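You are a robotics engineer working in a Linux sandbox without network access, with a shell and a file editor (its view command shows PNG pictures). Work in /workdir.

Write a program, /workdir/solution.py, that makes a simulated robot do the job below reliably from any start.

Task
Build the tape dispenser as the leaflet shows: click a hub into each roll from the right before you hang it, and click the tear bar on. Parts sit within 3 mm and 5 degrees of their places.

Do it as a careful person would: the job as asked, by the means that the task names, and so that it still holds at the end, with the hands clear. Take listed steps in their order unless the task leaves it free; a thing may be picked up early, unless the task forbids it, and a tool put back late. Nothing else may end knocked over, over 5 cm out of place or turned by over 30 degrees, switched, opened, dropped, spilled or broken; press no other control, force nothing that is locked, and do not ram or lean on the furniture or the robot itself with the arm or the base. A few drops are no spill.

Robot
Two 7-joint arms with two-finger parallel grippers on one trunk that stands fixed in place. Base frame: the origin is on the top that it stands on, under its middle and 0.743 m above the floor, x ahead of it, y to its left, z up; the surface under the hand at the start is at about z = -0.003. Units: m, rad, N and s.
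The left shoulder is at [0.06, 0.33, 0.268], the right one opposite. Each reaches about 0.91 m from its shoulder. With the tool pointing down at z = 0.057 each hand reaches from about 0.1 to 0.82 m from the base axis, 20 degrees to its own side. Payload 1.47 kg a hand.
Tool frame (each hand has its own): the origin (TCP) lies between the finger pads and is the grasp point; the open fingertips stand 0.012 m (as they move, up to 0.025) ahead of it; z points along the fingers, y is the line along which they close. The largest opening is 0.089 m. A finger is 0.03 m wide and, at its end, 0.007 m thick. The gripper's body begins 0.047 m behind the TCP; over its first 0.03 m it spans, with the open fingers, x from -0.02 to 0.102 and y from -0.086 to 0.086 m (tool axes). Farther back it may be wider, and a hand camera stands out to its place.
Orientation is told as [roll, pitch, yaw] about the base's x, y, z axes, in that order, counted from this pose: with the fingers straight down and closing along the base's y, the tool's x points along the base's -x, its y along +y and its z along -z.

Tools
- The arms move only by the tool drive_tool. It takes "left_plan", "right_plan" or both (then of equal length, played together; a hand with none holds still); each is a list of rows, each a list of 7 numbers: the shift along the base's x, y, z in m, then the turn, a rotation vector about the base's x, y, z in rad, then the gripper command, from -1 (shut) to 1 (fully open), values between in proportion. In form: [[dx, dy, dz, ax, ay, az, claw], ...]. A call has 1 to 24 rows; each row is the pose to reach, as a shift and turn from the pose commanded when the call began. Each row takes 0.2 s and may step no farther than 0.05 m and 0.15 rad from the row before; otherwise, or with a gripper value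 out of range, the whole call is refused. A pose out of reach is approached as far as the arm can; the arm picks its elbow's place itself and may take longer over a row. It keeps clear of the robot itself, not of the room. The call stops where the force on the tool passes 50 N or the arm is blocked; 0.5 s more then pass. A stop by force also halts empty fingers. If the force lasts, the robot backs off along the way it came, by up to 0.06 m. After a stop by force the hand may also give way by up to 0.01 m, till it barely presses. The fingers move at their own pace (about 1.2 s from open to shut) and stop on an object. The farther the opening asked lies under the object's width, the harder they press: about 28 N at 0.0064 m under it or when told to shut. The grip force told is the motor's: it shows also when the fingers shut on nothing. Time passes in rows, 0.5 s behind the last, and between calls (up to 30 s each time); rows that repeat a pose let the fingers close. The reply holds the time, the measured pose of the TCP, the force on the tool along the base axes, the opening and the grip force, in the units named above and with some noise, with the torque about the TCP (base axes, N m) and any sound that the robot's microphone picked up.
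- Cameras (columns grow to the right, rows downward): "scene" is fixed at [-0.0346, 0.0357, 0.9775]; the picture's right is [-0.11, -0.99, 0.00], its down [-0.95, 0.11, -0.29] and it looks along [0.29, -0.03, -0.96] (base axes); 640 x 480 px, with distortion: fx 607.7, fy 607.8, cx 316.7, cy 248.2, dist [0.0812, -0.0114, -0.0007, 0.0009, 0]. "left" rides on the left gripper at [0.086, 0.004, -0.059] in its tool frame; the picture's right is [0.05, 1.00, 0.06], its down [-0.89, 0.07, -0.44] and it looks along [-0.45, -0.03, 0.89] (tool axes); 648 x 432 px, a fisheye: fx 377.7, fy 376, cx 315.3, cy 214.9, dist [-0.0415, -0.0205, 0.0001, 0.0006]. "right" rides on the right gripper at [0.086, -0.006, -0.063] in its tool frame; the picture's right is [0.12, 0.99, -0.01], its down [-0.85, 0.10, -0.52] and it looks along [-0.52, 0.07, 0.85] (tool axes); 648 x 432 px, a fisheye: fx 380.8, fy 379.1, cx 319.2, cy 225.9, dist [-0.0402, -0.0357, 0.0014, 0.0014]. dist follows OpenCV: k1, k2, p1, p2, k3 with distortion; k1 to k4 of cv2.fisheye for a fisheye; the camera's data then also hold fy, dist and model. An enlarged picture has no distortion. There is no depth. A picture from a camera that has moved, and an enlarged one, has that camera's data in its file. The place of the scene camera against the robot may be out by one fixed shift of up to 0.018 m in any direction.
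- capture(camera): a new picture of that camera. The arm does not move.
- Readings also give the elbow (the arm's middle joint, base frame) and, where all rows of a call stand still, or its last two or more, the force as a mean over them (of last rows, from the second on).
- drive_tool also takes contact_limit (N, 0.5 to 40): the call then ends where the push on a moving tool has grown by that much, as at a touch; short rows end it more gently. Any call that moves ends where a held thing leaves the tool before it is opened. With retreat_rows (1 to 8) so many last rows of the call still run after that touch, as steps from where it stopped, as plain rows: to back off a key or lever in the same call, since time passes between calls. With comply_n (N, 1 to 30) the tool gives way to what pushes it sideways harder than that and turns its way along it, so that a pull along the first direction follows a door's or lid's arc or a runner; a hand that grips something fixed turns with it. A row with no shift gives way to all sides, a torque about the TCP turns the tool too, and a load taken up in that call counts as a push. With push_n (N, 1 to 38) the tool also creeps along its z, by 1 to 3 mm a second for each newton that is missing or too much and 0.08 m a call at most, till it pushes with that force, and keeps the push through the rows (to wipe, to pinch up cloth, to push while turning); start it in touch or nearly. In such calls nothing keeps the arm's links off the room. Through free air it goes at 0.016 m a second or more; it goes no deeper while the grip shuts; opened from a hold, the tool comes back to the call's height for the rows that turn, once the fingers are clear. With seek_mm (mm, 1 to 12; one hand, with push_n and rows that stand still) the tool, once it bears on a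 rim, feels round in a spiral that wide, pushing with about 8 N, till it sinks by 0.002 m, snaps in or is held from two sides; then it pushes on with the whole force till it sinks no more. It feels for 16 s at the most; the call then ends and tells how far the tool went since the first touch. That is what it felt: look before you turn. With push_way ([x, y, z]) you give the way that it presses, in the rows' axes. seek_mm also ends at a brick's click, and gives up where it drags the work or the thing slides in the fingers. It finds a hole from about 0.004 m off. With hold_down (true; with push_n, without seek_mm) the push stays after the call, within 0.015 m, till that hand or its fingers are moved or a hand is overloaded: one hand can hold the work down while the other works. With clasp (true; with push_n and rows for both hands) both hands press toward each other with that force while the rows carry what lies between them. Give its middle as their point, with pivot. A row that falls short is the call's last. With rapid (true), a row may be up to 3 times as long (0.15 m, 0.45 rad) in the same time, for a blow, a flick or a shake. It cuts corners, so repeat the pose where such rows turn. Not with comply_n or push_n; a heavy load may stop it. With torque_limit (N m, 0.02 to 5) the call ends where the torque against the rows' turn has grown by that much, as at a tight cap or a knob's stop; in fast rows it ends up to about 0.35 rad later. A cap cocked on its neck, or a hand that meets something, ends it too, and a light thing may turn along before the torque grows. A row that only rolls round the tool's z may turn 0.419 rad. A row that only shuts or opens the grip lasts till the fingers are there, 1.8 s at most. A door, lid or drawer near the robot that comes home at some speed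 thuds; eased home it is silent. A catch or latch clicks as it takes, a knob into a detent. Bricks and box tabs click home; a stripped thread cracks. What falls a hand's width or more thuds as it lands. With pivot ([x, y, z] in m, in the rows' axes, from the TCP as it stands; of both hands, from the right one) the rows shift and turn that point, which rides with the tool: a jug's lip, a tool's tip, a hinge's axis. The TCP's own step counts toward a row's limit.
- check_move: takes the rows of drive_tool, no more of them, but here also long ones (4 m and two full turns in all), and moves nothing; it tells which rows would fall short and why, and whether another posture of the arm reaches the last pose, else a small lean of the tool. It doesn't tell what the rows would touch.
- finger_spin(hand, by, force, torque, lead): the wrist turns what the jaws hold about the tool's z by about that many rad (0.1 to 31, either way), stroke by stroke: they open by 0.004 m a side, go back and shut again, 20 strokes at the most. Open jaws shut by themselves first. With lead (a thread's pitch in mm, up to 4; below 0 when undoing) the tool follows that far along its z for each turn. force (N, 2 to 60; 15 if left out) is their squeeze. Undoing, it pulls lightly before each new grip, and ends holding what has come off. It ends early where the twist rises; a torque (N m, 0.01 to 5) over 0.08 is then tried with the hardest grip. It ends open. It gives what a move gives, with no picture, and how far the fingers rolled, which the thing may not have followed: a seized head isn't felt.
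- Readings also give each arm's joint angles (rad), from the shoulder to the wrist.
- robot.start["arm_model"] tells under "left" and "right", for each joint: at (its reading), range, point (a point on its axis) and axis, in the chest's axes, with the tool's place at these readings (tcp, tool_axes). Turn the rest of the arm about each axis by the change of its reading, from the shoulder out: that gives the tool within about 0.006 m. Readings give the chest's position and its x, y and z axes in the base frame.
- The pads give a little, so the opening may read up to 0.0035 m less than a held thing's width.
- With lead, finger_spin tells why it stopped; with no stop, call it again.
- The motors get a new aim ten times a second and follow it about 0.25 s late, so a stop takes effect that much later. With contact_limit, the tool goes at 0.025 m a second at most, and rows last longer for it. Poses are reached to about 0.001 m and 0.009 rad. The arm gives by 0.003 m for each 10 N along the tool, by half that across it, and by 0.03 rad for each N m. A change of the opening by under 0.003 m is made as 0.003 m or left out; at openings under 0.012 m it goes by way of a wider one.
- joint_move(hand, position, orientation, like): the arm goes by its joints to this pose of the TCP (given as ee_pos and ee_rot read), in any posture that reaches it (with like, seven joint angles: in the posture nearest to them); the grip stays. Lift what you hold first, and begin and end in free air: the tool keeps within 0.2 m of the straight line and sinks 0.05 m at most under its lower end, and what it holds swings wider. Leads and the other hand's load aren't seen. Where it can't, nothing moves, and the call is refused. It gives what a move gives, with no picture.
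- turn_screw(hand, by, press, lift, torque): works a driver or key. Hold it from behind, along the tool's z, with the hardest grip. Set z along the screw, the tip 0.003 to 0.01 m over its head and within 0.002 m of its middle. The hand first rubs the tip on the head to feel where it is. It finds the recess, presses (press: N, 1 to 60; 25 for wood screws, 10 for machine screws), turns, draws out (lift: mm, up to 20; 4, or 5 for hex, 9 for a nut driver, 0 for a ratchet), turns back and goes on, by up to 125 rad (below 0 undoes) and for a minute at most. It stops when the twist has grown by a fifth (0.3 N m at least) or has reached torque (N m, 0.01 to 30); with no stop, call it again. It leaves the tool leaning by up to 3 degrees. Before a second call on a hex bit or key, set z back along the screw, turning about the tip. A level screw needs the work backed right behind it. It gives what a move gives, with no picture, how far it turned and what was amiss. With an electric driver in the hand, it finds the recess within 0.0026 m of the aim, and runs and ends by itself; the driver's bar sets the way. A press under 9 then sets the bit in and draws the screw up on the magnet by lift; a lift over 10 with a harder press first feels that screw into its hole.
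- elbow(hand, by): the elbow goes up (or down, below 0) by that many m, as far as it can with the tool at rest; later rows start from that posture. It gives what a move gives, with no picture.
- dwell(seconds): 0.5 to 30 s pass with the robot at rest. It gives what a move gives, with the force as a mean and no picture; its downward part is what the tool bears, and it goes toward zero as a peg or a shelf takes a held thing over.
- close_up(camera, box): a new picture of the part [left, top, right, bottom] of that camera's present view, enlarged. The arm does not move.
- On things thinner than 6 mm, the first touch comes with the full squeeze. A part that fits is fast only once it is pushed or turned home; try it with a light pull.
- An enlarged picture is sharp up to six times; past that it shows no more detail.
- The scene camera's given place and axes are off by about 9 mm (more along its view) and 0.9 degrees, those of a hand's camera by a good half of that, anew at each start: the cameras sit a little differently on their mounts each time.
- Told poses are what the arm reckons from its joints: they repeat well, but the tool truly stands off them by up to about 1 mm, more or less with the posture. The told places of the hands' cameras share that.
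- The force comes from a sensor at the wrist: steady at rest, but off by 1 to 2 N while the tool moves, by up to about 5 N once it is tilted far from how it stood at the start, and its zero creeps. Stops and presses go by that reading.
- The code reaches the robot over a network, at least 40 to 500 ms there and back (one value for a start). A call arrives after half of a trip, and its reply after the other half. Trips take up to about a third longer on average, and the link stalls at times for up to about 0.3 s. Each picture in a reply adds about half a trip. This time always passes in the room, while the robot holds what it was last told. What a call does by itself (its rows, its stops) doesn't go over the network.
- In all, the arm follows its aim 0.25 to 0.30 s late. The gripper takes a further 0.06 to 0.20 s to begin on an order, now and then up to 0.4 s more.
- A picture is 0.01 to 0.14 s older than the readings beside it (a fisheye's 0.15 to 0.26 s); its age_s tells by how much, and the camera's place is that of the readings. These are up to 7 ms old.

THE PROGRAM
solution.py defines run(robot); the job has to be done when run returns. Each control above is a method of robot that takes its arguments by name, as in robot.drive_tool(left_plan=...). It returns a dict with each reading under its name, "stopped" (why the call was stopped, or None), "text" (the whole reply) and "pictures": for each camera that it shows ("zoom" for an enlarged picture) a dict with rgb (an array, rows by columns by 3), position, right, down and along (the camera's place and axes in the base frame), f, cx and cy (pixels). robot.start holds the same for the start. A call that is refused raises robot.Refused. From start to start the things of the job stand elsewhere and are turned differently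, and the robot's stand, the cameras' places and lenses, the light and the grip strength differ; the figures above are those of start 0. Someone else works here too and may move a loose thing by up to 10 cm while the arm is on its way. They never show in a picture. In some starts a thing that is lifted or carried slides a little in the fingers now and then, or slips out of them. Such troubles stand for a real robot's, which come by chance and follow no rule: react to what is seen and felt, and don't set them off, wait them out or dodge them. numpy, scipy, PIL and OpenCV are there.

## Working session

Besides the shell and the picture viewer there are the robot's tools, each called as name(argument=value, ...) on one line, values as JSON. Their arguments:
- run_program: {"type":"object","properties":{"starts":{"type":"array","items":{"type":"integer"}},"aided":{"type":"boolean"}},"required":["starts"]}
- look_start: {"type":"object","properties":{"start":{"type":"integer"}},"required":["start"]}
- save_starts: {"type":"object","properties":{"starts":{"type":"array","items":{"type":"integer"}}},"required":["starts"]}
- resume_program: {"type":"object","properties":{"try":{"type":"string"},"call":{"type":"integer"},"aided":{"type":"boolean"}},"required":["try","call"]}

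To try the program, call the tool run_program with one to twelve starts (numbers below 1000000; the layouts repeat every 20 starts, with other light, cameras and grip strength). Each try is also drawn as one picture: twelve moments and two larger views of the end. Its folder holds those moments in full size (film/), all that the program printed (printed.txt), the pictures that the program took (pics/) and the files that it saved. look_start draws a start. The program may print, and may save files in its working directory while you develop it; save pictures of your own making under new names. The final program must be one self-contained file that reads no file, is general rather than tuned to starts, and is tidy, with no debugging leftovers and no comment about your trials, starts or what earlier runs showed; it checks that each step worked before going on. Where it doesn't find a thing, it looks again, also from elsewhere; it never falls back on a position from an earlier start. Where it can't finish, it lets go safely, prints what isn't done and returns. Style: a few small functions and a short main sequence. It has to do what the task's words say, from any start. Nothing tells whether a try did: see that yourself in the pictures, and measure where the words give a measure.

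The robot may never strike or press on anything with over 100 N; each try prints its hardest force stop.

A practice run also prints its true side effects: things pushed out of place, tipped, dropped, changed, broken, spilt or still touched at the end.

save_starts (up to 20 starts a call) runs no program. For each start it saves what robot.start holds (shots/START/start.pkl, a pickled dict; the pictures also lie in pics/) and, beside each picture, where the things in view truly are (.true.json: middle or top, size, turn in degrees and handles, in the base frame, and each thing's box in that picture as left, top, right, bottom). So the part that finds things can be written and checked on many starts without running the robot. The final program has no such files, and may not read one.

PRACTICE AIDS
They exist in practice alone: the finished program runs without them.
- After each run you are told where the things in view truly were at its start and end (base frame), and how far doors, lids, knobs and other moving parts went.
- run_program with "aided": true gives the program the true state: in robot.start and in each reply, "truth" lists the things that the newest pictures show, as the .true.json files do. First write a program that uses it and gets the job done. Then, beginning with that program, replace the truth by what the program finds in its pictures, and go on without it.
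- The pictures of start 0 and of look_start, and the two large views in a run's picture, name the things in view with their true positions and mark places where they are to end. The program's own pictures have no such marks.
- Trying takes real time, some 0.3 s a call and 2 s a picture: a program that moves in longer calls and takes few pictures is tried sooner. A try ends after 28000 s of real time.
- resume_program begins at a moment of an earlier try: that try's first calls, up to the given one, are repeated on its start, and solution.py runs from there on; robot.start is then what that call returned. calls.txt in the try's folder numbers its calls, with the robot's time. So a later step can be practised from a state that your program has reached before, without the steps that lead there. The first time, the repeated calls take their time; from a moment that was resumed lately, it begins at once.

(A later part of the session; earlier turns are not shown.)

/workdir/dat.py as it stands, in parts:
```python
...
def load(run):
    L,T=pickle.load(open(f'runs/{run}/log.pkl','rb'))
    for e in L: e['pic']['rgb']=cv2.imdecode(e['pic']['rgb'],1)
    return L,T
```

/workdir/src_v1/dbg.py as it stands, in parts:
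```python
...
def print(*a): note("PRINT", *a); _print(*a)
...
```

```bash
cd /workdir && cat src/5_handling.py src/6_job.py src/dbg.py src/t_hub.py src/t_run.py
```

```text
# ---------------------------------------------------------------- handling

class Worker(Bench):
    """Looks for parts, takes them up and carries them."""

    def clearance(self, tool, opening, *but):
        """How near a gripper at this pose comes to the table, the things on it and the wall."""
        points = apply(tool, gripper(round(opening / MM)).points)
        gaps = [thing.kind.shape.distance(apply(inv(thing.sized()), points)) - 0.012 * (thing is self.leaflet)
                for thing in self.known(*but)]
        return min(*gaps, points[:, 2].min() - self.table + 0.004, 0.08 - apply(inv(self.room), points)[:, 0].max())

    def cost(self, hand, tool, opening, *but):
        if tool[2, 2] > -0.6:
            return np.inf
        clearance = self.clearance(tool, opening, *but) / MM
        return hand.strain(tool) + 0.1 * max(0, 4 - clearance) + 2 * max(0, 0.5 - clearance)

    def way(self, hand, goal):
        """Up, across above everything on the table, and down."""
        height = self.table + 0.15 + max([0] + [hand.pose[2, 3] - part.pose[2, 3] + 0.015
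                                                for part in self.parts if part.carrier is hand])
        return [raised(end, max(0, height - end[2, 3])) for end in (hand.pose, goal)] + [goal]

    def lookout(self, hand, x, y, lean):
        """A pose high over the table, drawn back from the wall if need be."""
        place = np.array([x, y, 0.3])
        yaw = hand.side * max(0, hand.side * hand.middle_yaw(place) - 2.6)
        tool = pose(place, turn(lean) @ turn(Z * yaw) @ DOWN)
        if self.leaflet.pose is not None:
            wrist = apply(inv(self.room) @ tool, -0.3 * Z)
            tool[:3, 3] -= self.room[:3, 0] * max(0, wrist[0] - 0.03)
        return tool

    def park(self, hand, work=None):
        """Puts a hand out of the other's way, with the base in its view."""
        middle = self.base.pose[1, 3]
        out = max(hand.side * middle + 0.33, hand.side * (middle if work is None else work[1]) + 0.25)
        goal = self.lookout(hand, 0.37, hand.side * out, X * hand.side * -0.3)
        if norm(goal - hand.pose) > 0.03:
            hand.go(*self.way(hand, goal))

    def travel(self, hand, goal):
        self.park(hand.mate, goal[:3, 3])
        hand.go(*self.way(hand, goal))

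    def choose(self, options):
        """Of options (cost, hand, poses, ...), the cheapest whose poses that hand can reach."""
        for cost, hand, poses, *rest in sorted(options, key=lambda option: option[0])[:40]:
            if cost < 8:
                self.park(hand.mate, poses[0][:3, 3])
                if all(hand.reaches(*self.way(hand, goal)) for goal in poses):
                    note("chose", hand.name, cost)
                    return hand, poses, *rest
        raise Setback("no hand gets there")

    def survey(self):
        """Calibrates the cameras and finds the leaflet, the base and the parts; gives the pictures."""
        views, middle = [], 0
        for hand in sorted(self.hands, key=lambda hand: hand.side * hand.pose[1, 3]):
            for x, y, pitch in ((0.36, 0.04, 0.05), (0.31, 0.12, 0.4), (0.39, 0.27, 0.4)):
                hand.go(raised(hand.pose, max(0, 0.3 - hand.pose[2, 3])),
                        self.lookout(hand, x, middle + hand.side * y, Y * pitch))
                views.append(hand.photo())
                if len(views) % 3 == 2:
                    calibrate(hand, views[-2:])
                    self.find_leaflet(views)
            if len(views) == 3:
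                self.find_base(views)
                middle = self.base.pose[1, 3]
            self.park(hand)
        self.measure_base(views + [hand.photo(self.base.pose[:3, 3], 0.14) for hand in self.hands])
        for kind in dict.fromkeys(part.kind for part in self.parts):
            self.find(kind, views, (0.31, 0), (0.29, 0.56))
        return views

    def look(self, hand, part):
        return hand.photo(part.pose[:3, 3], part.kind.shape.radius + 0.02)

    def sight(self, part, views):
        if not self.confirm(part, views):
            part.put(None)
            raise Setback(f"the {part.name} is not where it was")

    def reach_for(self, hand, part, hold, opening):
        """Brings the open fingers round a part, which is looked at twice on the way."""
        def tool(back):
            return part.pose @ inv(hold) @ pose(-back * Z)

        depth = fingertip(opening) - apply(part.sized(hold), part.kind.shape.corners)[:, 2].min()
        above = self.way(hand, tool(depth + 0.012))[1]
        aside = max((above @ pose(Y * shift) for shift in (0.06, -0.06)),
                    key=lambda place: -abs(norm(place[:2, 3] - hand.shoulder[:2]) - 0.4))
        hand.claw = 1.0
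        self.travel(hand, aside)
        views = [self.look(hand, part)]
        self.sight(part, views)
        hand.claw = 2 * min(opening + 0.03, WIDE_OPEN) / WIDE_OPEN - 1
        hand.go(above, tool(depth + 0.012))
        self.sight(part, views + [self.look(hand, part)])
        hand.jaws(opening)
        hand.settle(tool(depth + 0.004))
        hand.move(tool(0), step=0.004, contact_limit=6)
        if norm(hand.pose[:3, 3] - tool(0)[:3, 3]) > 0.004:
            raise Setback(f"something is in the way of the {part.name}")

    def pick(self, parts, goals=lambda part: (), hands=None):
        """Takes up the handiest of the parts, in a grip that suits one of its goals; gives it."""
        options = []
        for part, hand in product(parts, hands or self.hands):
            for grip in part.kind.grips:
                opening, local = grip.opening(part.scale), grip.tool(part.scale)
                ends = sorted(((self.cost(hand, goal @ local, opening, part), [goal @ local]) for goal in goals(part)),
                              key=lambda end: end[0])[:4] or [(0, [])]
                for alike in part.alikes():
                    cost = self.cost(hand, alike @ local, opening, part)
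                    cost += 0.8 * (hand.side * (part.pose - self.base.pose)[1, 3] < 0)
                    options += [(cost + grip.cost + more, hand, [alike @ local, *end], part, grip, opening) for more, end in ends]
        hand, (tool, *_), part, grip, opening = self.choose(options)
        self.reach_for(hand, part, inv(tool) @ part.pose, opening)
        self.grasp(hand, part, grip.width)
        hand.go(raised(hand.pose, 0.02), step=0.01)
        return part

    def grasp(self, hand, part, width):
        hand.jaws(0)
        if abs(hand.opening - width * self.unit) > 0.004:
            raise Setback(f"the {part.name} is not between the fingers")
        hold = inv(hand.pose) @ part.pose
        across = hold[:3, 0] * (1, 0, 1) if abs(hold[1, 0]) < 0.7 else Y * np.sign(hold[1, 0])
        part.put(hand.pose @ pose(hold[:3, 3] * (1, 0, 1), turn(swing(hold[:3, 0], across)) @ hold[:3, :3]), hand)

    def check_hold(self, part, views):
        """Sees how a part sits in the fingers now, for it may have slid or dropped out."""
        hand = part.carrier
        sights = self.sights(views, part, 0.2 * MM)
        for sight in sights:
            sight.to_camera = sight.to_camera @ hand.pose
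        shifts = grid(span(0.02, 0.002), [0], span(0.02, 0.002) + 0.006)
        turns = [(hand.pose @ pose(axes=turn(Y * angle)) @ part.sized(part.local))[:3, :3] for angle in span(0.5, 0.04)]
        slid = search(views, part.kind.shape, part.kind.colour, turns, apply(hand.pose, part.local[:3, 3] + shifts), 0.002, 2)
        trials = [part.local] + [inv(hand.pose) @ trial @ pose(axes=np.eye(3) / part.scale) for _, trial in slid]
        fits = [self.fit(part, trial, sights, (0.003, 0.0005, 0.003), (0.02, 0.1, 0.02)) for trial in trials]
        scores = [agreement(counts) for _, counts in fits]
        best = np.argmax(scores) if max(scores) > scores[0] + 0.05 else 0
        found, counts = fits[best]
        note("hold", part.name, scores, [agreement(c) for c in counts], counts[:, 1], (found - part.local)[:3, 3] * 1000, rotvec(found[:3, :3] @ part.local[:3, :3].T))
        if hand.opening < 0.004 or scores[best] < 0.7 * FOUND:
            raise Setback(f"the {part.name} is not in the hand as it should be")
        part.local = found

    def both_views(self, hand, place, radius):
        return [each.photo(place, radius) for each in (hand.mate, hand)]

    def track_base(self, views):
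        if not self.confirm(self.base, views):
            raise Setback("the base is not where it was")


# ---------------------------------------------------------------- building

class Builder(Worker):
    def seat(self, place):
        return self.base.pose @ pose(np.array(place) * self.unit)

    def set_in(self, kind, place):
        """Takes a part of this kind to its place on the base."""
        part = self.pick(self.loose(kind), lambda part: part.alikes(self.seat(place)))
        hand, opening = part.carrier, part.carrier.opening + 0.01
        _, _, seat = self.choose([(self.cost(hand, seat @ inv(part.local), opening, part), hand,
                                   [seat @ inv(part.local)], inv(self.base.pose) @ seat)
                                  for seat in part.alikes(self.seat(place))])

        def tool(height):
            return raised(self.base.pose @ seat @ inv(part.local), height)

        hover = kind.entry * self.unit + 0.006
        self.travel(hand, self.way(hand, tool(hover))[1])
        for _ in range(2):
            views = self.both_views(hand, self.base.pose[:3, 3] + Z * 0.03, 0.16)
            self.track_base(views)
            self.check_hold(part, views)
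            hand.move(tool(hover), step=0.005, contact_limit=6)
        hand.settle(tool(hover - 0.003))
        hand.move(tool(0.011), step=0.004, contact_limit=5)
        hand.move(tool(-0.003), step=0.0012, contact_limit=5)
        note("SHORT", part.name, (hand.pose - tool(0))[:3, 3] * 1000)
        if kind is BAR:
            hand.stay(8, push_n=30)
            note("SHORT", part.name, (hand.pose - tool(0))[:3, 3] * 1000)
        hand.jaws(opening)
        part.put(self.seat(place), self.base)
        hand.go(raised(hand.pose, 0.06), step=0.02)
        hand.jaws(WIDE_OPEN)
        views = self.both_views(hand, self.base.pose[:3, 3] + Z * 0.02, 0.14)
        self.track_base(views)
        self.confirm(part, views)




# ================= development only
import pickle, time, traceback
LOGF = []; KEYS = set()
T0 = time.time()
def fmt(v):
    if isinstance(v, (float, np.floating)): return f"{v:.3f}"
    if isinstance(v, (np.ndarray, list, tuple)): return "[" + " ".join(fmt(x) for x in v) + "]"
    return str(v)
def note(*a): LOGF.append(" ".join(fmt(v) for v in a).replace(".000 ", " ").replace(".000]", "]"))
class Spy:
    def __init__(s, robot): s.r = robot; s.start = robot.start; s.Refused = robot.Refused; s.n = 0
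    def __getattr__(s, name):
        def call(**k):
            s.n += 1
            rep = getattr(s.r, name)(**k)
            if name == "drive_tool":
                h = "left" if "left_plan" in k else "right"
                extra = [l for l in rep["text"].splitlines() if not l.startswith(("t:", "left_", "right_", "chest", "left joints", "right joints"))]
                new = set(rep) - KEYS; KEYS.update(new)
                if new: note('KEYS', str({k: rep[k] for k in new if k not in ('text', 'pictures')})[:600])
                note(f"  #{s.n}", h[0], rep["t"], np.array(rep[h + "_ee_pos"]) * 1000, rep[h + "_ee_rot"], "F", str(rep[h + "_ft_force"]), "w", rep[h + "_width"] * 1000,
                     "q", str(np.round(rep[h + "_joint angles"], 1).tolist()), {a: b for a, b in k.items() if "plan" not in a} or "", *extra)
            return rep
        return call
VIEWS = []
_init = View.__init__
def _spy_init(self, picture, hand):
    _init(self, picture, hand)
    self.index = len(VIEWS)
    state = [(p.name, [k.shape for k in [BASE,LEAFLET,PLATE,ROLLER,BAR,HUB,YELLOW,SILVER,*WITH_HUB.values()]].index(p.kind.shape), p.scale, p.pose, p.carrier and p.carrier.name) for p in [BENCH[0].base, BENCH[0].leaflet, *BENCH[0].parts]] if BENCH else None
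    VIEWS.append(dict(pic={k: v for k, v in picture.items() if k != "rgb"}, hand=hand.name, told=hand.told_mount, mount=hand.mount, opening=hand.opening, state=state, grippers=self.grippers, call=getattr(hand.robot, "n", 0)))
    note("  view", self.index, hand.name)
View.__init__ = _spy_init
BENCH = []
_binit = Bench.__init__
def _spy_bench(self, robot): _binit(self, robot); BENCH[:] = [self]
Bench.__init__ = _spy_bench
_run, _print = run, print
def print(*a): note("PRINT", *a); _print(*a)
def run(robot):
    try: _run(Spy(robot))
    except Exception as e: note(traceback.format_exc()); _print('EXC', repr(e)[:200])
    finally:
        for p in [BENCH[0].base, *BENCH[0].parts]:
            if p.pose is not None: note("END", p.name, p.pose[:3, 3] * 1000, p.pose[:3, 0], p.scale)
        open("log.txt", "w").write("\n".join(LOGF) + "\n"); pickle.dump(VIEWS, open("views.pkl", "wb"))
        _print("real", round(time.time() - T0), "cpu", round(time.process_time()))
def run(robot):
    b = Builder(robot)
    order = b.read_leaflet(b.survey())
    if b.loose(BAR)[0].pose[2, 2] > 0.7:
        try: b.set_in(BAR, (0, PIN_Y, 14.5))
        except Setback as e: print(e)
    roll = max(b.loose(YELLOW) + b.loose(SILVER), key=lambda p: p.pose[0, 3] * (1 if b.loose(BAR) else -1))
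    roll.put(max(roll.alikes(), key=lambda a: a[2, 2] + a[1, 0])); roll.kind = replace(roll.kind, reversible=False)
    b.pick([roll], hands=[b.left])
    hub = b.pick(b.loose(HUB), hands=[b.right])
    M = pose([0.33, 0, b.table + 0.19], turn(Z * pi))
    def tool(part, goal):
        want = np.array([0, -part.carrier.side * 0.87, -0.5])
        return max((a @ inv(part.local) for a in part.alikes(goal)), key=lambda t: t[:3, 2] @ want)
    b.park(b.right)
    b.left.go(*b.way(b.left, tool(roll, M)))
    far = tool(hub, M @ pose(X * 0.055))
    b.right.go(*b.way(b.right, far @ pose(-0.08 * Z)), far)
    for k in range(2):
        views = [b.right.photo((roll.pose + hub.pose)[:3, 3] / 2, 0.09), b.left.photo((roll.pose + hub.pose)[:3, 3] / 2, 0.09)]
        b.confirm(roll, views); b.confirm(hub, views[::-1])
        rel = inv(roll.pose) @ tool(hub, roll.pose @ pose(X * HUB_HOME * b.unit))
        if k == 0: b.right.go(roll.pose @ pose(X * 0.032) @ rel, step=0.01)
    R = roll.pose; axis = R[:3, 0]
    at = lambda d: R @ pose(X * d * MM) @ rel
    b.right.settle(at(29))
    def rep(tag):
        b.left.reply = b.right.reply
        note(tag, (inv(roll.pose) @ b.right.pose @ inv(rel))[:3, 3] * 1000, "F", b.right.read("ft_force") @ R[:3, :3])
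    for d in (18, 12, 9, 7, 5):
        b.right.move(at(d), step=0.0015, contact_limit=15); rep(f"at {d}")
    b.right.jaws(0.052); b.right.go(at(22), step=0.005); b.right.jaws(0.016)
    def both(d, claw):
        b.right.reply = robot.drive_tool(right_plan=[[*map(float, -axis * d), 0, 0, 0, claw]] * 2, left_plan=[[*map(float, axis * d), 0, 0, 0, -1]] * 2); rep("push")
        return b.right.read("ft_force") @ axis
    both(0.003, b.right.claw)
    for k in range(50):
        if both(0.001, b.right.claw) > 37: break
    while both(-0.002, b.right.claw) > 1.5: pass
    b.right.jaws(0)
    for k in range(4):
        if both(-0.001, -1) < -3.5: break
def run(robot):
    b = Builder(robot)
    def cap(h, tag):
        p = robot.capture(camera=h.name)["pictures"][h.name]; cv2.imwrite(f"room_{tag}.png", p["rgb"][..., ::-1]); pickle.dump({k: v for k, v in p.items() if k != "rgb"}, open(f"room_{tag}.pkl", "wb"))
    def jm(h, goal):
        q = h.read("joint angles"); bearing = np.arctan2(*(goal[:3, 3] - 0.3 * goal[:3, 2] - h.shoulder)[1::-1])
        like = [bearing, q[1], 0, q[3], 0, q[5], q[6]]
        t = h.reply["t"]
        h.reply = robot.joint_move(hand=h.name, position=goal[:3, 3].tolist(), orientation=Rotation.from_matrix(goal[:3, :3] @ DOWN).as_euler("xyz").tolist(), like=[float(x) for x in like])
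        note("JM", h.name, q, "->", h.read("joint angles"), h.read("elbow"), (h.pose - goal)[:3, 3] * 1000, h.reply["t"] - t, h.reply["stopped"])
    for h in b.hands: jm(h, raised(h.pose, 0.3 - h.pose[2, 3]))
    jm(b.right, pose([0.33, -0.25, 0.3], turn(Z * -0.4) @ DOWN))
    for k, (x, y) in enumerate([(0.36, 0.1), (0.22, 0.08)]):
        b.left.move(pose([x, y, 0.4], turn(X * -1.35) @ turn(Z * 0.0) @ turn(Y * 0.75) @ DOWN)); cap(b.left, f"l{k}")
    b.left.move(pose([0.36, 0.4, 0.3], turn(Z * 0.6) @ DOWN))
    for k, (x, y) in enumerate([(0.36, 0.03), (0.24, 0.03)]):
        b.right.move(pose([x, y, 0.4], turn(X * 1.35) @ turn(Y * 0.6) @ DOWN)); cap(b.right, f"r{k}")
```

```bash
cd /workdir && cat off.py ed.py mont.py && ls runs && ls runs/* | head -60 && cat shots/0/pics/*scene*.true.json | head -80
```

```text
"""offline harness"""
import os; os.environ['OMP_NUM_THREADS']='1'; os.environ['OPENBLAS_NUM_THREADS']='1'
import glob,pickle,json,sys,time,types
import numpy as np, cv2
cv2.setNumThreads(1)
np.set_printoptions(precision=3,suppress=True,linewidth=200)
src=''.join(open(f).read() for f in sorted(glob.glob('/workdir/src/[1-9]_*.py')))
open('/tmp/sol_off.py','w').write(src)
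sys.path.insert(0,'/tmp')
import sol_off as S
from sol_off import *
from mont import mont
def fmt(v):
    if isinstance(v,(float,np.floating)): return f"{v:.3f}"
    if isinstance(v,(np.ndarray,list,tuple)): return "["+" ".join(fmt(x) for x in v)+"]"
    return str(v)
QUIET=[False]
S.note=lambda *a: None if QUIET[0] else print(' '.join(fmt(v) for v in a))
class FakeRobot:
    def __init__(s,n): s.start=pickle.load(open(f'/workdir/shots/{n%20}/start.pkl','rb'))
def truth(n):
    T={}
    for f in glob.glob(f'/workdir/shots/{n}/pics/*.true.json'):
        for t in json.load(open(f))['things']: T[(t['name'],tuple(t['centre']) if 'centre' in t else None)]=t
    return list(T.values())
def loadrun(run,told=False,only=None):
    n=int(run.split('start')[1]); b=Bench(FakeRobot(n))
    V=pickle.load(open(f'/workdir/runs/{run}/views.pkl','rb'))
    files=sorted(glob.glob(f'/workdir/runs/{run}/pics/*zoom.png'))
    views=[]
    for i,(v,f) in enumerate(zip(V,files)):
        h=b.left if v['hand']=='left' else b.right
        h.told_mount=v['told']; h.mount=v['told'] if told else v['mount']
        if only is not None and i not in only: views.append(None); continue
        h.reply=dict(h.reply); h.reply[h.name+'_width']=v['opening']
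        w=View(dict(v['pic'],rgb=cv2.imread(f)[...,::-1]),h); w.grippers=v.get('grippers') or [apply(w.tool,gripper(round(v['opening']/MM)).triangles)]; w.rec=v; w.index=i
        views.append(w)
    return b,views
def setstate(b,view):
    K=[BASE,LEAFLET,PLATE,ROLLER,BAR,HUB,YELLOW,SILVER,*WITH_HUB.values()]; P=[]
    for name,k,scale,po,carrier in view.rec['state']: p=Part(name,K[k]); p.scale=scale; p.put(po); p.held=carrier; P.append(p)
    b.base,b.leaflet,*b.parts=P
def draw(view,items,up=1,screens=None):
    """items: (shape,to_camera)"""
    im=np.uint8(np.clip(view.image,0,255))[...,::-1].copy()
    im=np.uint8(255*(im/255)**0.7)
    if up!=1: im=cv2.resize(im,None,fx=up,fy=up,interpolation=cv2.INTER_CUBIC)
    for shape,tc in items:
        _,px,nr,rim=outline(view,shape,tc,np.zeros((0,3,3)) if screens is None else screens)
        for p,n,r in zip(px,nr,rim):
            q=(p+.5)*up-.5
            cv2.circle(im,tuple(np.int32(q*16)),10,(0,255,0) if r else (255,0,255),-1,cv2.LINE_AA,4)
    return im
def drawall(b,view,up=1):
    return draw(view,[(p.kind.shape,view.from_world@p.sized()) for p in b.known()],up)
def load6(n):
    import dat
    L,T=dat.load(f'006_start{n}'); b=Bench(FakeRobot(n)); views=[]
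    for e in L:
        h=b.left if e['hand']=='left' else b.right
        h.reply=dict(h.reply); h.reply[h.name+'_width']=e['width']
        w=View(e['pic'],h); w.grippers=[apply(w.tool,gripper(round(e['width']/MM)).triangles)]; w.tag=e['tag']; w.width=e['width']; views.append(w)
    return b,views
def true_scale(T): return np.mean([x['size'][2]/.162 for x in T if 'roller' in x['name']]+[x['size'][0]/.18 for x in T if 'base' in x['name']]+[x['size'][0]/.15 for x in T if 'bar' in x['name']])
def show(b,view,part,size=440,refit=True,pad=25):
    sights=b.sights([view],part); place=part.pose
    if refit: place,c=b.fit(part,place,sights)
    s=sights[0]; shape=part.kind.shape; tc=s.to_camera@part.sized(place)
    sc=agreement(support(s,shape,part.kind.colour,part.sized(place)))
    ch,px,nr,rim=outline(view,shape,tc,s.screens)
    allpx=view.pixels(apply(tc,shape.corners)); lo,hi=allpx.min(0)-pad,allpx.max(0)+pad; k=size/(hi-lo).max(); lo=(lo+hi)/2-size/k/2
    im=cv2.warpAffine(np.uint8(255*(view.image[...,::-1]/255)**0.7),np.array([[k,0,-lo[0]*k],[0,k,-lo[1]*k]]),(size,size),flags=cv2.INTER_CUBIC)
    if len(ch):
        off,cl=view.edges_near(px,nr,4); close=(abs(off)<max(1.0,0.8*MM*view.focal/norm(tc[:3,3])))&(cl>0.15)
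        col=view.mask(part.kind.colour)[view.cells(px-2.5*nr)]|shape.trim[ch]
        for p,r,c,o in zip(px,rim,close,col):
            cv2.circle(im,tuple(np.int32((p-lo)*k*16)),20 if r else 6,((0,255,0) if o else (255,128,0)) if c else (0,255,255),-1,cv2.LINE_AA,4)
    cv2.putText(im,f'v{view.index} {sc:.2f}',(5,size-8),0,0.6,(255,255,255),2)
    return im
def nearest(b,view,name):
    return min([p for p in b.known() if name in p.name],key=lambda p:norm(view.pixels(apply(view.from_world,p.pose[:3,3]))-view.size/2))
def shows(items,cols=3,size=440,refit=True,pad=25):
    ims=[]
    for run,i,name in items:
        n=len(glob.glob(f'/workdir/runs/{run}/pics/*zoom.png')); i%=n
        b,views=loadrun(run,only=[i]); setstate(b,views[i])
        part=[p for p in b.parts if p.held in('left','right')][0] if name=='held' else nearest(b,views[i],name)
        ims.append(show(b,views[i],part,size,refit,pad))
    mont(ims,cols,'/workdir/v/a.png',1)
def sethand(view):
    h=view.hand; h.reply=dict(h.reply); h.reply[h.name+'_ee_pos']=view.tool[:3,3]; h.reply[h.name+'_ee_rot']=Rotation.from_matrix(view.tool[:3,:3]@DOWN).as_euler('xyz'); h.reply[h.name+'_width']=view.rec['opening']
def worker(run,idx):
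    b,views=loadrun(run,only=idx); b.__class__=Builder; views=[views[i] for i in idx]
    setstate(b,views[-1])
    for v in views: sethand(v)
    for p in b.parts:
        if p.held: p.put(p.pose,{'left':b.left,'right':b.right,'base':b.base}[p.held])
    return b,views
def sub(f,a,b):
    f='/workdir/src/'+f if '/' not in f else f
    s=open(f).read(); assert s.count(a)==1,(f,a,s.count(a)); open(f,'w').write(s.replace(a,b))
def between(f,a,e,new):
    f='/workdir/src/'+f if '/' not in f else f
    s=open(f).read(); assert s.count(a)==1,(f,a,s.count(a)); i=s.index(a); j=s.index(e,i+len(a)) if e else len(s); open(f,'w').write(s[:i]+new+s[j:])
import cv2,numpy as np,sys
def mont(files,cols,out,scale=1.0,labels=None):
    ims=[]
    for i,f in enumerate(files):
        im=cv2.imread(f) if isinstance(f,str) else f.copy()
        if scale!=1: im=cv2.resize(im,None,fx=scale,fy=scale,interpolation=cv2.INTER_AREA if scale<1 else cv2.INTER_CUBIC)
        cv2.putText(im,str(labels[i] if labels else i),(5,18),0,0.6,(0,255,255),2)
        ims.append(im)
    h=max(i.shape[0] for i in ims);w=max(i.shape[1] for i in ims)
    rows=(len(ims)+cols-1)//cols
    M=np.zeros((rows*h,cols*w,3),np.uint8)
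    for k,im in enumerate(ims):
        M[k//cols*h:k//cols*h+im.shape[0],k%cols*w:k%cols*w+im.shape[1]]=im
    cv2.imwrite(out,M)
if __name__=='__main__':
    mont(sys.argv[4:],int(sys.argv[2]),sys.argv[1],float(sys.argv[3]),[f.split('/')[-1][:-4] for f in sys.argv[4:]])
002_start1
003_start0
004_start2
005_start2
006_start1
006_start11
006_start2
006_start6
006_start8
006_start9
007_start9
008_start12
008_start17
008_start3
008_start4
008_start7
008_start9
009_start0
009_start3
009_start5
010_start3
010_start7
011_start3
011_start7
012_start3
012_start9
013_start7
014_start7
015_start0
015_start5
015_start7
016_start0
017_start0
018_start0
runs/002_start1:
pics

runs/003_start0:
calls.txt
film
film.png
pics
printed.txt
solution.py

runs/004_start2:
calls.txt
film
film.png
pics
printed.txt
solution.py

runs/005_start2:
calls.txt
film
film.png
pics
printed.txt
solution.py

runs/006_start1:
calls.txt
film
film.png
log.pkl
pics
printed.txt
solution.py

runs/006_start11:
calls.txt
film
film.png
log.pkl
pics
printed.txt
solution.py

runs/006_start2:
calls.txt
film
film.png
log.pkl
pics
printed.txt
solution.py

runs/006_start6:
calls.txt
film
film.png
log.pkl
pics
{"time_s": 0.0, "things": [{"name": "tape dispenser base", "centre": [0.278, -0.043, 0.021], "size": [0.177, 0.177, 0.047], "yaw": 19.0, "tilt": 0, "foot_top_z": [-0.003, 0.044], "box": [268, 173, 404, 302]}, {"name": "side plate", "centre": [0.371, 0.329, 0.04], "size": [0.008, 0.079, 0.074], "yaw": 88.0, "tilt": 0, "foot_top_z": [0.003, 0.077], "box": [97, 170, 117, 225]}, {"name": "side plate", "centre": [0.36, 0.26, 0.04], "size": [0.008, 0.079, 0.074], "yaw": 96.0, "tilt": 0, "foot_top_z": [0.003, 0.077], "box": [140, 173, 160, 227]}, {"name": "side plate", "centre": [0.367, 0.231, 0.04], "size": [0.008, 0.079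, 0.074], "yaw": 88.0, "tilt": 0, "foot_top_z": [0.003, 0.077], "box": [160, 168, 176, 222]}, {"name": "side plate", "centre": [0.367, 0.167, 0.04], "size": [0.008, 0.079, 0.074], "yaw": 88.0, "tilt": 0, "foot_top_z": [0.003, 0.077], "box": [199, 164, 212, 219]}, {"name": "guide roller", "centre": [0.279, 0.259, 0.019], "size": [0.016, 0.016, 0.159], "yaw": 178.0, "tilt": 90, "foot_top_z": [0.009, 0.028], "box": [106, 242, 204, 256]}, {"name": "silver reflective tape roll", "centre": [0.356, -0.219, 0.042], "size": [0.079, 0.079, 0.025], "yaw": 7.0, "tilt": 90, "foot_top_z": [0.001, 0.084], "box": [421, 152, 451, 201]}, {"name": "yellow reflective tape roll", "centre": [0.243, -0.232, 0.042], "size": [0.079, 0.079, 0.025], "yaw": 7.0, "tilt": 90, "foot_top_z": [0.001, 0.084], "box": [439, 214, 470, 265]}, {"name": "tear bar", "centre": [0.231, 0.257, 0.017], "size": [0.147, 0.018, 0.028], "yaw": 84.0, "tilt": 0, "foot_top_z": [0.003, 0.032], "box": [109, 271, 204, 285]}, {"name": "tape hub", "centre": [0.368, -0.321, 0.029], "size": [0.043, 0.043, 0.057], "yaw": -173.0, "tilt": 90, "foot_top_z": [0.004, 0.055], "box": [476, 156, 510, 181]}, {"name": "tape hub", "centre": [0.255, -0.334, 0.029], "size": [0.043, 0.043, 0.057], "yaw": 7.0, "tilt": 90, "foot_top_z": [0.004, 0.055], "box": [495, 218, 531, 243]}, {"name": "tape dispenser leaflet", "centre": [0.561, -0.001, 0.13], "size": [0.42, 0.193, 0.265], "yaw": -91.0, "tilt": 0, "foot_top_z": [-0.003, 0.262], "box": [166, -1, 431, 148]}, {"name": "dispenser parts tray", "centre": [0.304, 0.258, 0.01], "size": [0.226, 0.246, 0.026], "yaw": -92.0, "tilt": 0, "foot_top_z": [-0.003, 0.023], "box": [84, 167, 226, 313]}, {"name": "reflective tape tray", "centre": [0.306, -0.279, 0.015], "size": [0.216, 0.246, 0.035], "yaw": -83.0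, "tilt": 0, "foot_top_z": [-0.003, 0.032], "box": [393, 133, 555, 290]}, {"name": "small orange t-shirt", "centre": [0.478, 0.537, 0.032], "corners": [[0.415, 0.485, 0.007], [0.552, 0.431, 0.003], [0.57, 0.589, 0.008], [0.405, 0.623, 0.011]], "top_z": 0.105, "own_corners": [[0.448, 0.53, 0.002], [0.474, 0.52, 0.002], [0.539, 0.45, 0.002], [0.469, 0.638, 0.002]], "lies_open": 0.2, "neck": [0.522, 0.564, 0.003], "box": [-19, 104, 49, 199]}, {"name": "ironing tub", "centre": [0.39, 0.543, 0.034], "size": [0.249, 0.387, 0.074], "yaw": -93.0, "tilt": 0, "foot_top_z": [-0.003, 0.071], "box": [-19, 77, 68, 317]}]}
```

View /workdir/start0/pics/000_scene.png

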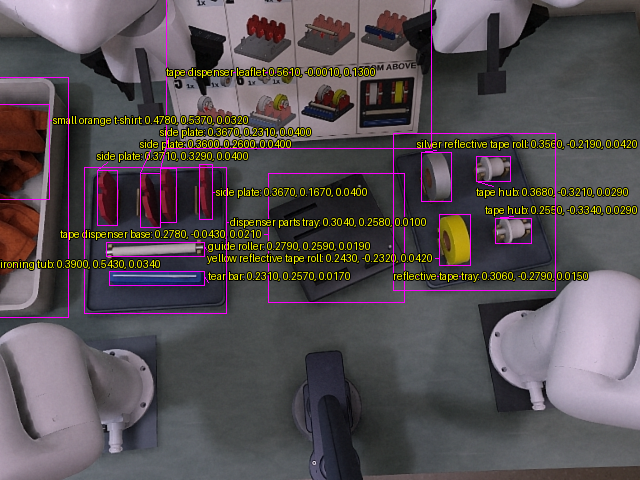

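```bash
cd /workdir && cat t7.py; python3 - <<'E'
import json,glob
for n in range(20):
    T={}
    for f in glob.glob(f'/workdir/shots/{n}/pics/*.true.json'):
        for t in json.load(open(f))['things']: T[(t['name'],tuple(t.get('centre',())))]=t
    T=list(T.values())
    def g(k): return ' '.join(f"({t['centre'][0]*100:.0f},{t['centre'][1]*100:.0f};{t.get('yaw',0):.0f}"+(f"/{t['tilt']}" if k in('bar',) and t['tilt'] else '')+')' for t in T if k in t['name'])
    print(n,'B',g('base'),'bar',g('bar'),'Y',g('yellow ref'),'S',g('silver ref'),'H',g('hub'),'L',g('leaflet'))
E
ls v | head -50
```

```text
from off import *
QUIET[0]=True
cases=[]
for run,i,name in [('011_start7',9,'silver'),('011_start7',13,'silver'),('015_start0',15,'yellow'),('015_start0',19,'yellow'),('015_start5',15,'yellow'),('015_start5',19,'yellow')]:
    b,views=worker(run,[i]); roll=[p for p in b.parts if name in p.name][0]
    if (run,i)==('015_start0',19): b.check_hold(roll,views)
    cases.append((b,views[0],roll,true_scale(truth(int(run.split('start')[1])))))
def model(ch,w,core,bore,R=40):
    return Shape([lathe([(-w,core),(-w,R-ch),(ch-w,R),(w-ch,R),(w,R-ch),(w,core),(-w,core)],sides=40)],1.5,[lathe([(-w,bore),(-w,core-.3),(w,core-.3),(w,bore),(-w,bore)])])
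best=None
for ch,w,core,bore in [(.01,12.5,18.4,16.5),(.6,12.5,18.4,16.5),(1,12.5,18.4,16.5),(1.5,12.5,18.4,16.5),(1,12.5,19,16.5),(1,12.5,18,16.5),(1,12.5,18.4,16.1),(1,12.5,18.4,16.9),(1,12.5,19,16.1),(.6,12.5,19,16.1),(.6,12.5,19,16.5)]:
    sh=model(ch,w,core,bore); out=[]; ims=[]
    for b,v,roll,sc in cases:
        roll.kind=replace(roll.kind,shape=sh); P,c=b.fit(roll,roll.pose,b.sights([v],roll)); out.append(agreement(c)); ims.append(show(b,v,roll,460))
    print(ch,w,core,bore,np.array(out),np.mean(out).round(3))
    if best is None or np.mean(out)>best: best=np.mean(out); mont(ims,3,'v/a.png')
0 B (28,-4;19) bar (23,26;84) Y (24,-23;7) S (36,-22;7) H (37,-32;-173) (26,-33;7) L (56,-0;-91)
1 B (19,-13;164) bar (26,14;69) Y (21,-32;-3) S (33,-33;-4) H (33,-44;-4) (21,-43;-4) L (55,-16;-93)
2 B (31,-4;101) bar (26,16;82/90) Y (24,-24;174) S (36,-26;174) H (35,-36;174) (23,-35;174) L (56,-9;-93)
3 B (25,5;-84) bar (35,29;83) Y (23,-17;172) S (33,-19;173) H (32,-28;173) (21,-27;173) L (60,1;-104)
4 B (35,10;11) bar (22,35;105) Y (30,-10;10) S (41,-8;10) H (43,-18;10) (32,-20;10) L (58,12;-80)
5 B (36,-7;104) bar (26,26;80) Y (34,-23;8) S (45,-22;8) H (46,-31;8) (36,-33;8) L (62,-1;-79)
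6 B (31,8;-175) bar (19,35;103) Y (24,-12;7) S (34,-11;7) H (36,-20;-173) (25,-22;-173) L (55,12;-88)
7 B (27,-1;148) bar (29,21;-113/90) Y (24,-21;-5) S (35,-22;-5) H (34,-33;-5) (23,-32;175) L (57,-6;-100)
8 B (34,-4;114) bar (28,24;-90) Y (25,-23;171) S (37,-25;171) H (35,-37;171) (23,-35;171) L (58,-16;-96)
9 B (19,11;-149) bar (34,31;-133) Y (13,-7;-31) S (23,-13;-31) H (18,-22;-31) (8,-16;-31) L (53,-2;-121)
10 B (26,-9;-72) bar (26,17;94) Y (24,-31;2) S (36,-31;2) H (36,-41;2) (25,-41;2) L (58,-4;-94)
11 B (27,-10;10) bar (23,18;85) Y (31,-26;10) S (43,-24;-170) H (45,-35;-170) (33,-37;-170) L (61,-1;-83)
12 B (37,-2;2) bar (22,23;-70/90) Y (33,-22;-172) S (45,-20;-171) H (47,-32;-171) (34,-34;-171) L (61,-1;-81)
13 B (34,-0;-95) bar (32,29;-104) Y (28,-18;168) S (39,-21;168) H (37,-31;-12) (25,-29;-12) L (60,-7;-102)
14 B (35,-6;-12) bar (30,20;84) Y (24,-24;-9) S (35,-26;171) H (34,-36;-10) (22,-34;-9) L (58,-12;-100)
15 B (28,-2;40) bar (22,25;67) Y (21,-24;1) S (32,-23;2) H (32,-33;2) (21,-33;2) L (54,-10;-94)
16 B (27,2;-97) bar (30,32;-91) Y (25,-16;171) S (36,-18;171) H (34,-28;-9) (23,-26;-9) L (59,-12;-97)
17 B (22,2;83) bar (29,27;78) Y (23,-19;-7) S (35,-20;173) H (33,-30;-7) (22,-29;-7) L (59,-13;-98)
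18 B (30,-5;-81) bar (21,20;103) Y (28,-25;-177) S (41,-24;-177) H (41,-35;-177) (29,-36;-177) L (58,0;-86)
19 B (30,-2;-115) bar (34,24;-92/90) Y (25,-22;-3) S (37,-23;-3) H (37,-34;177) (25,-33;177) L (60,-8;-103)
a.png
b.png
s17.png
s3.png
s7.png
```

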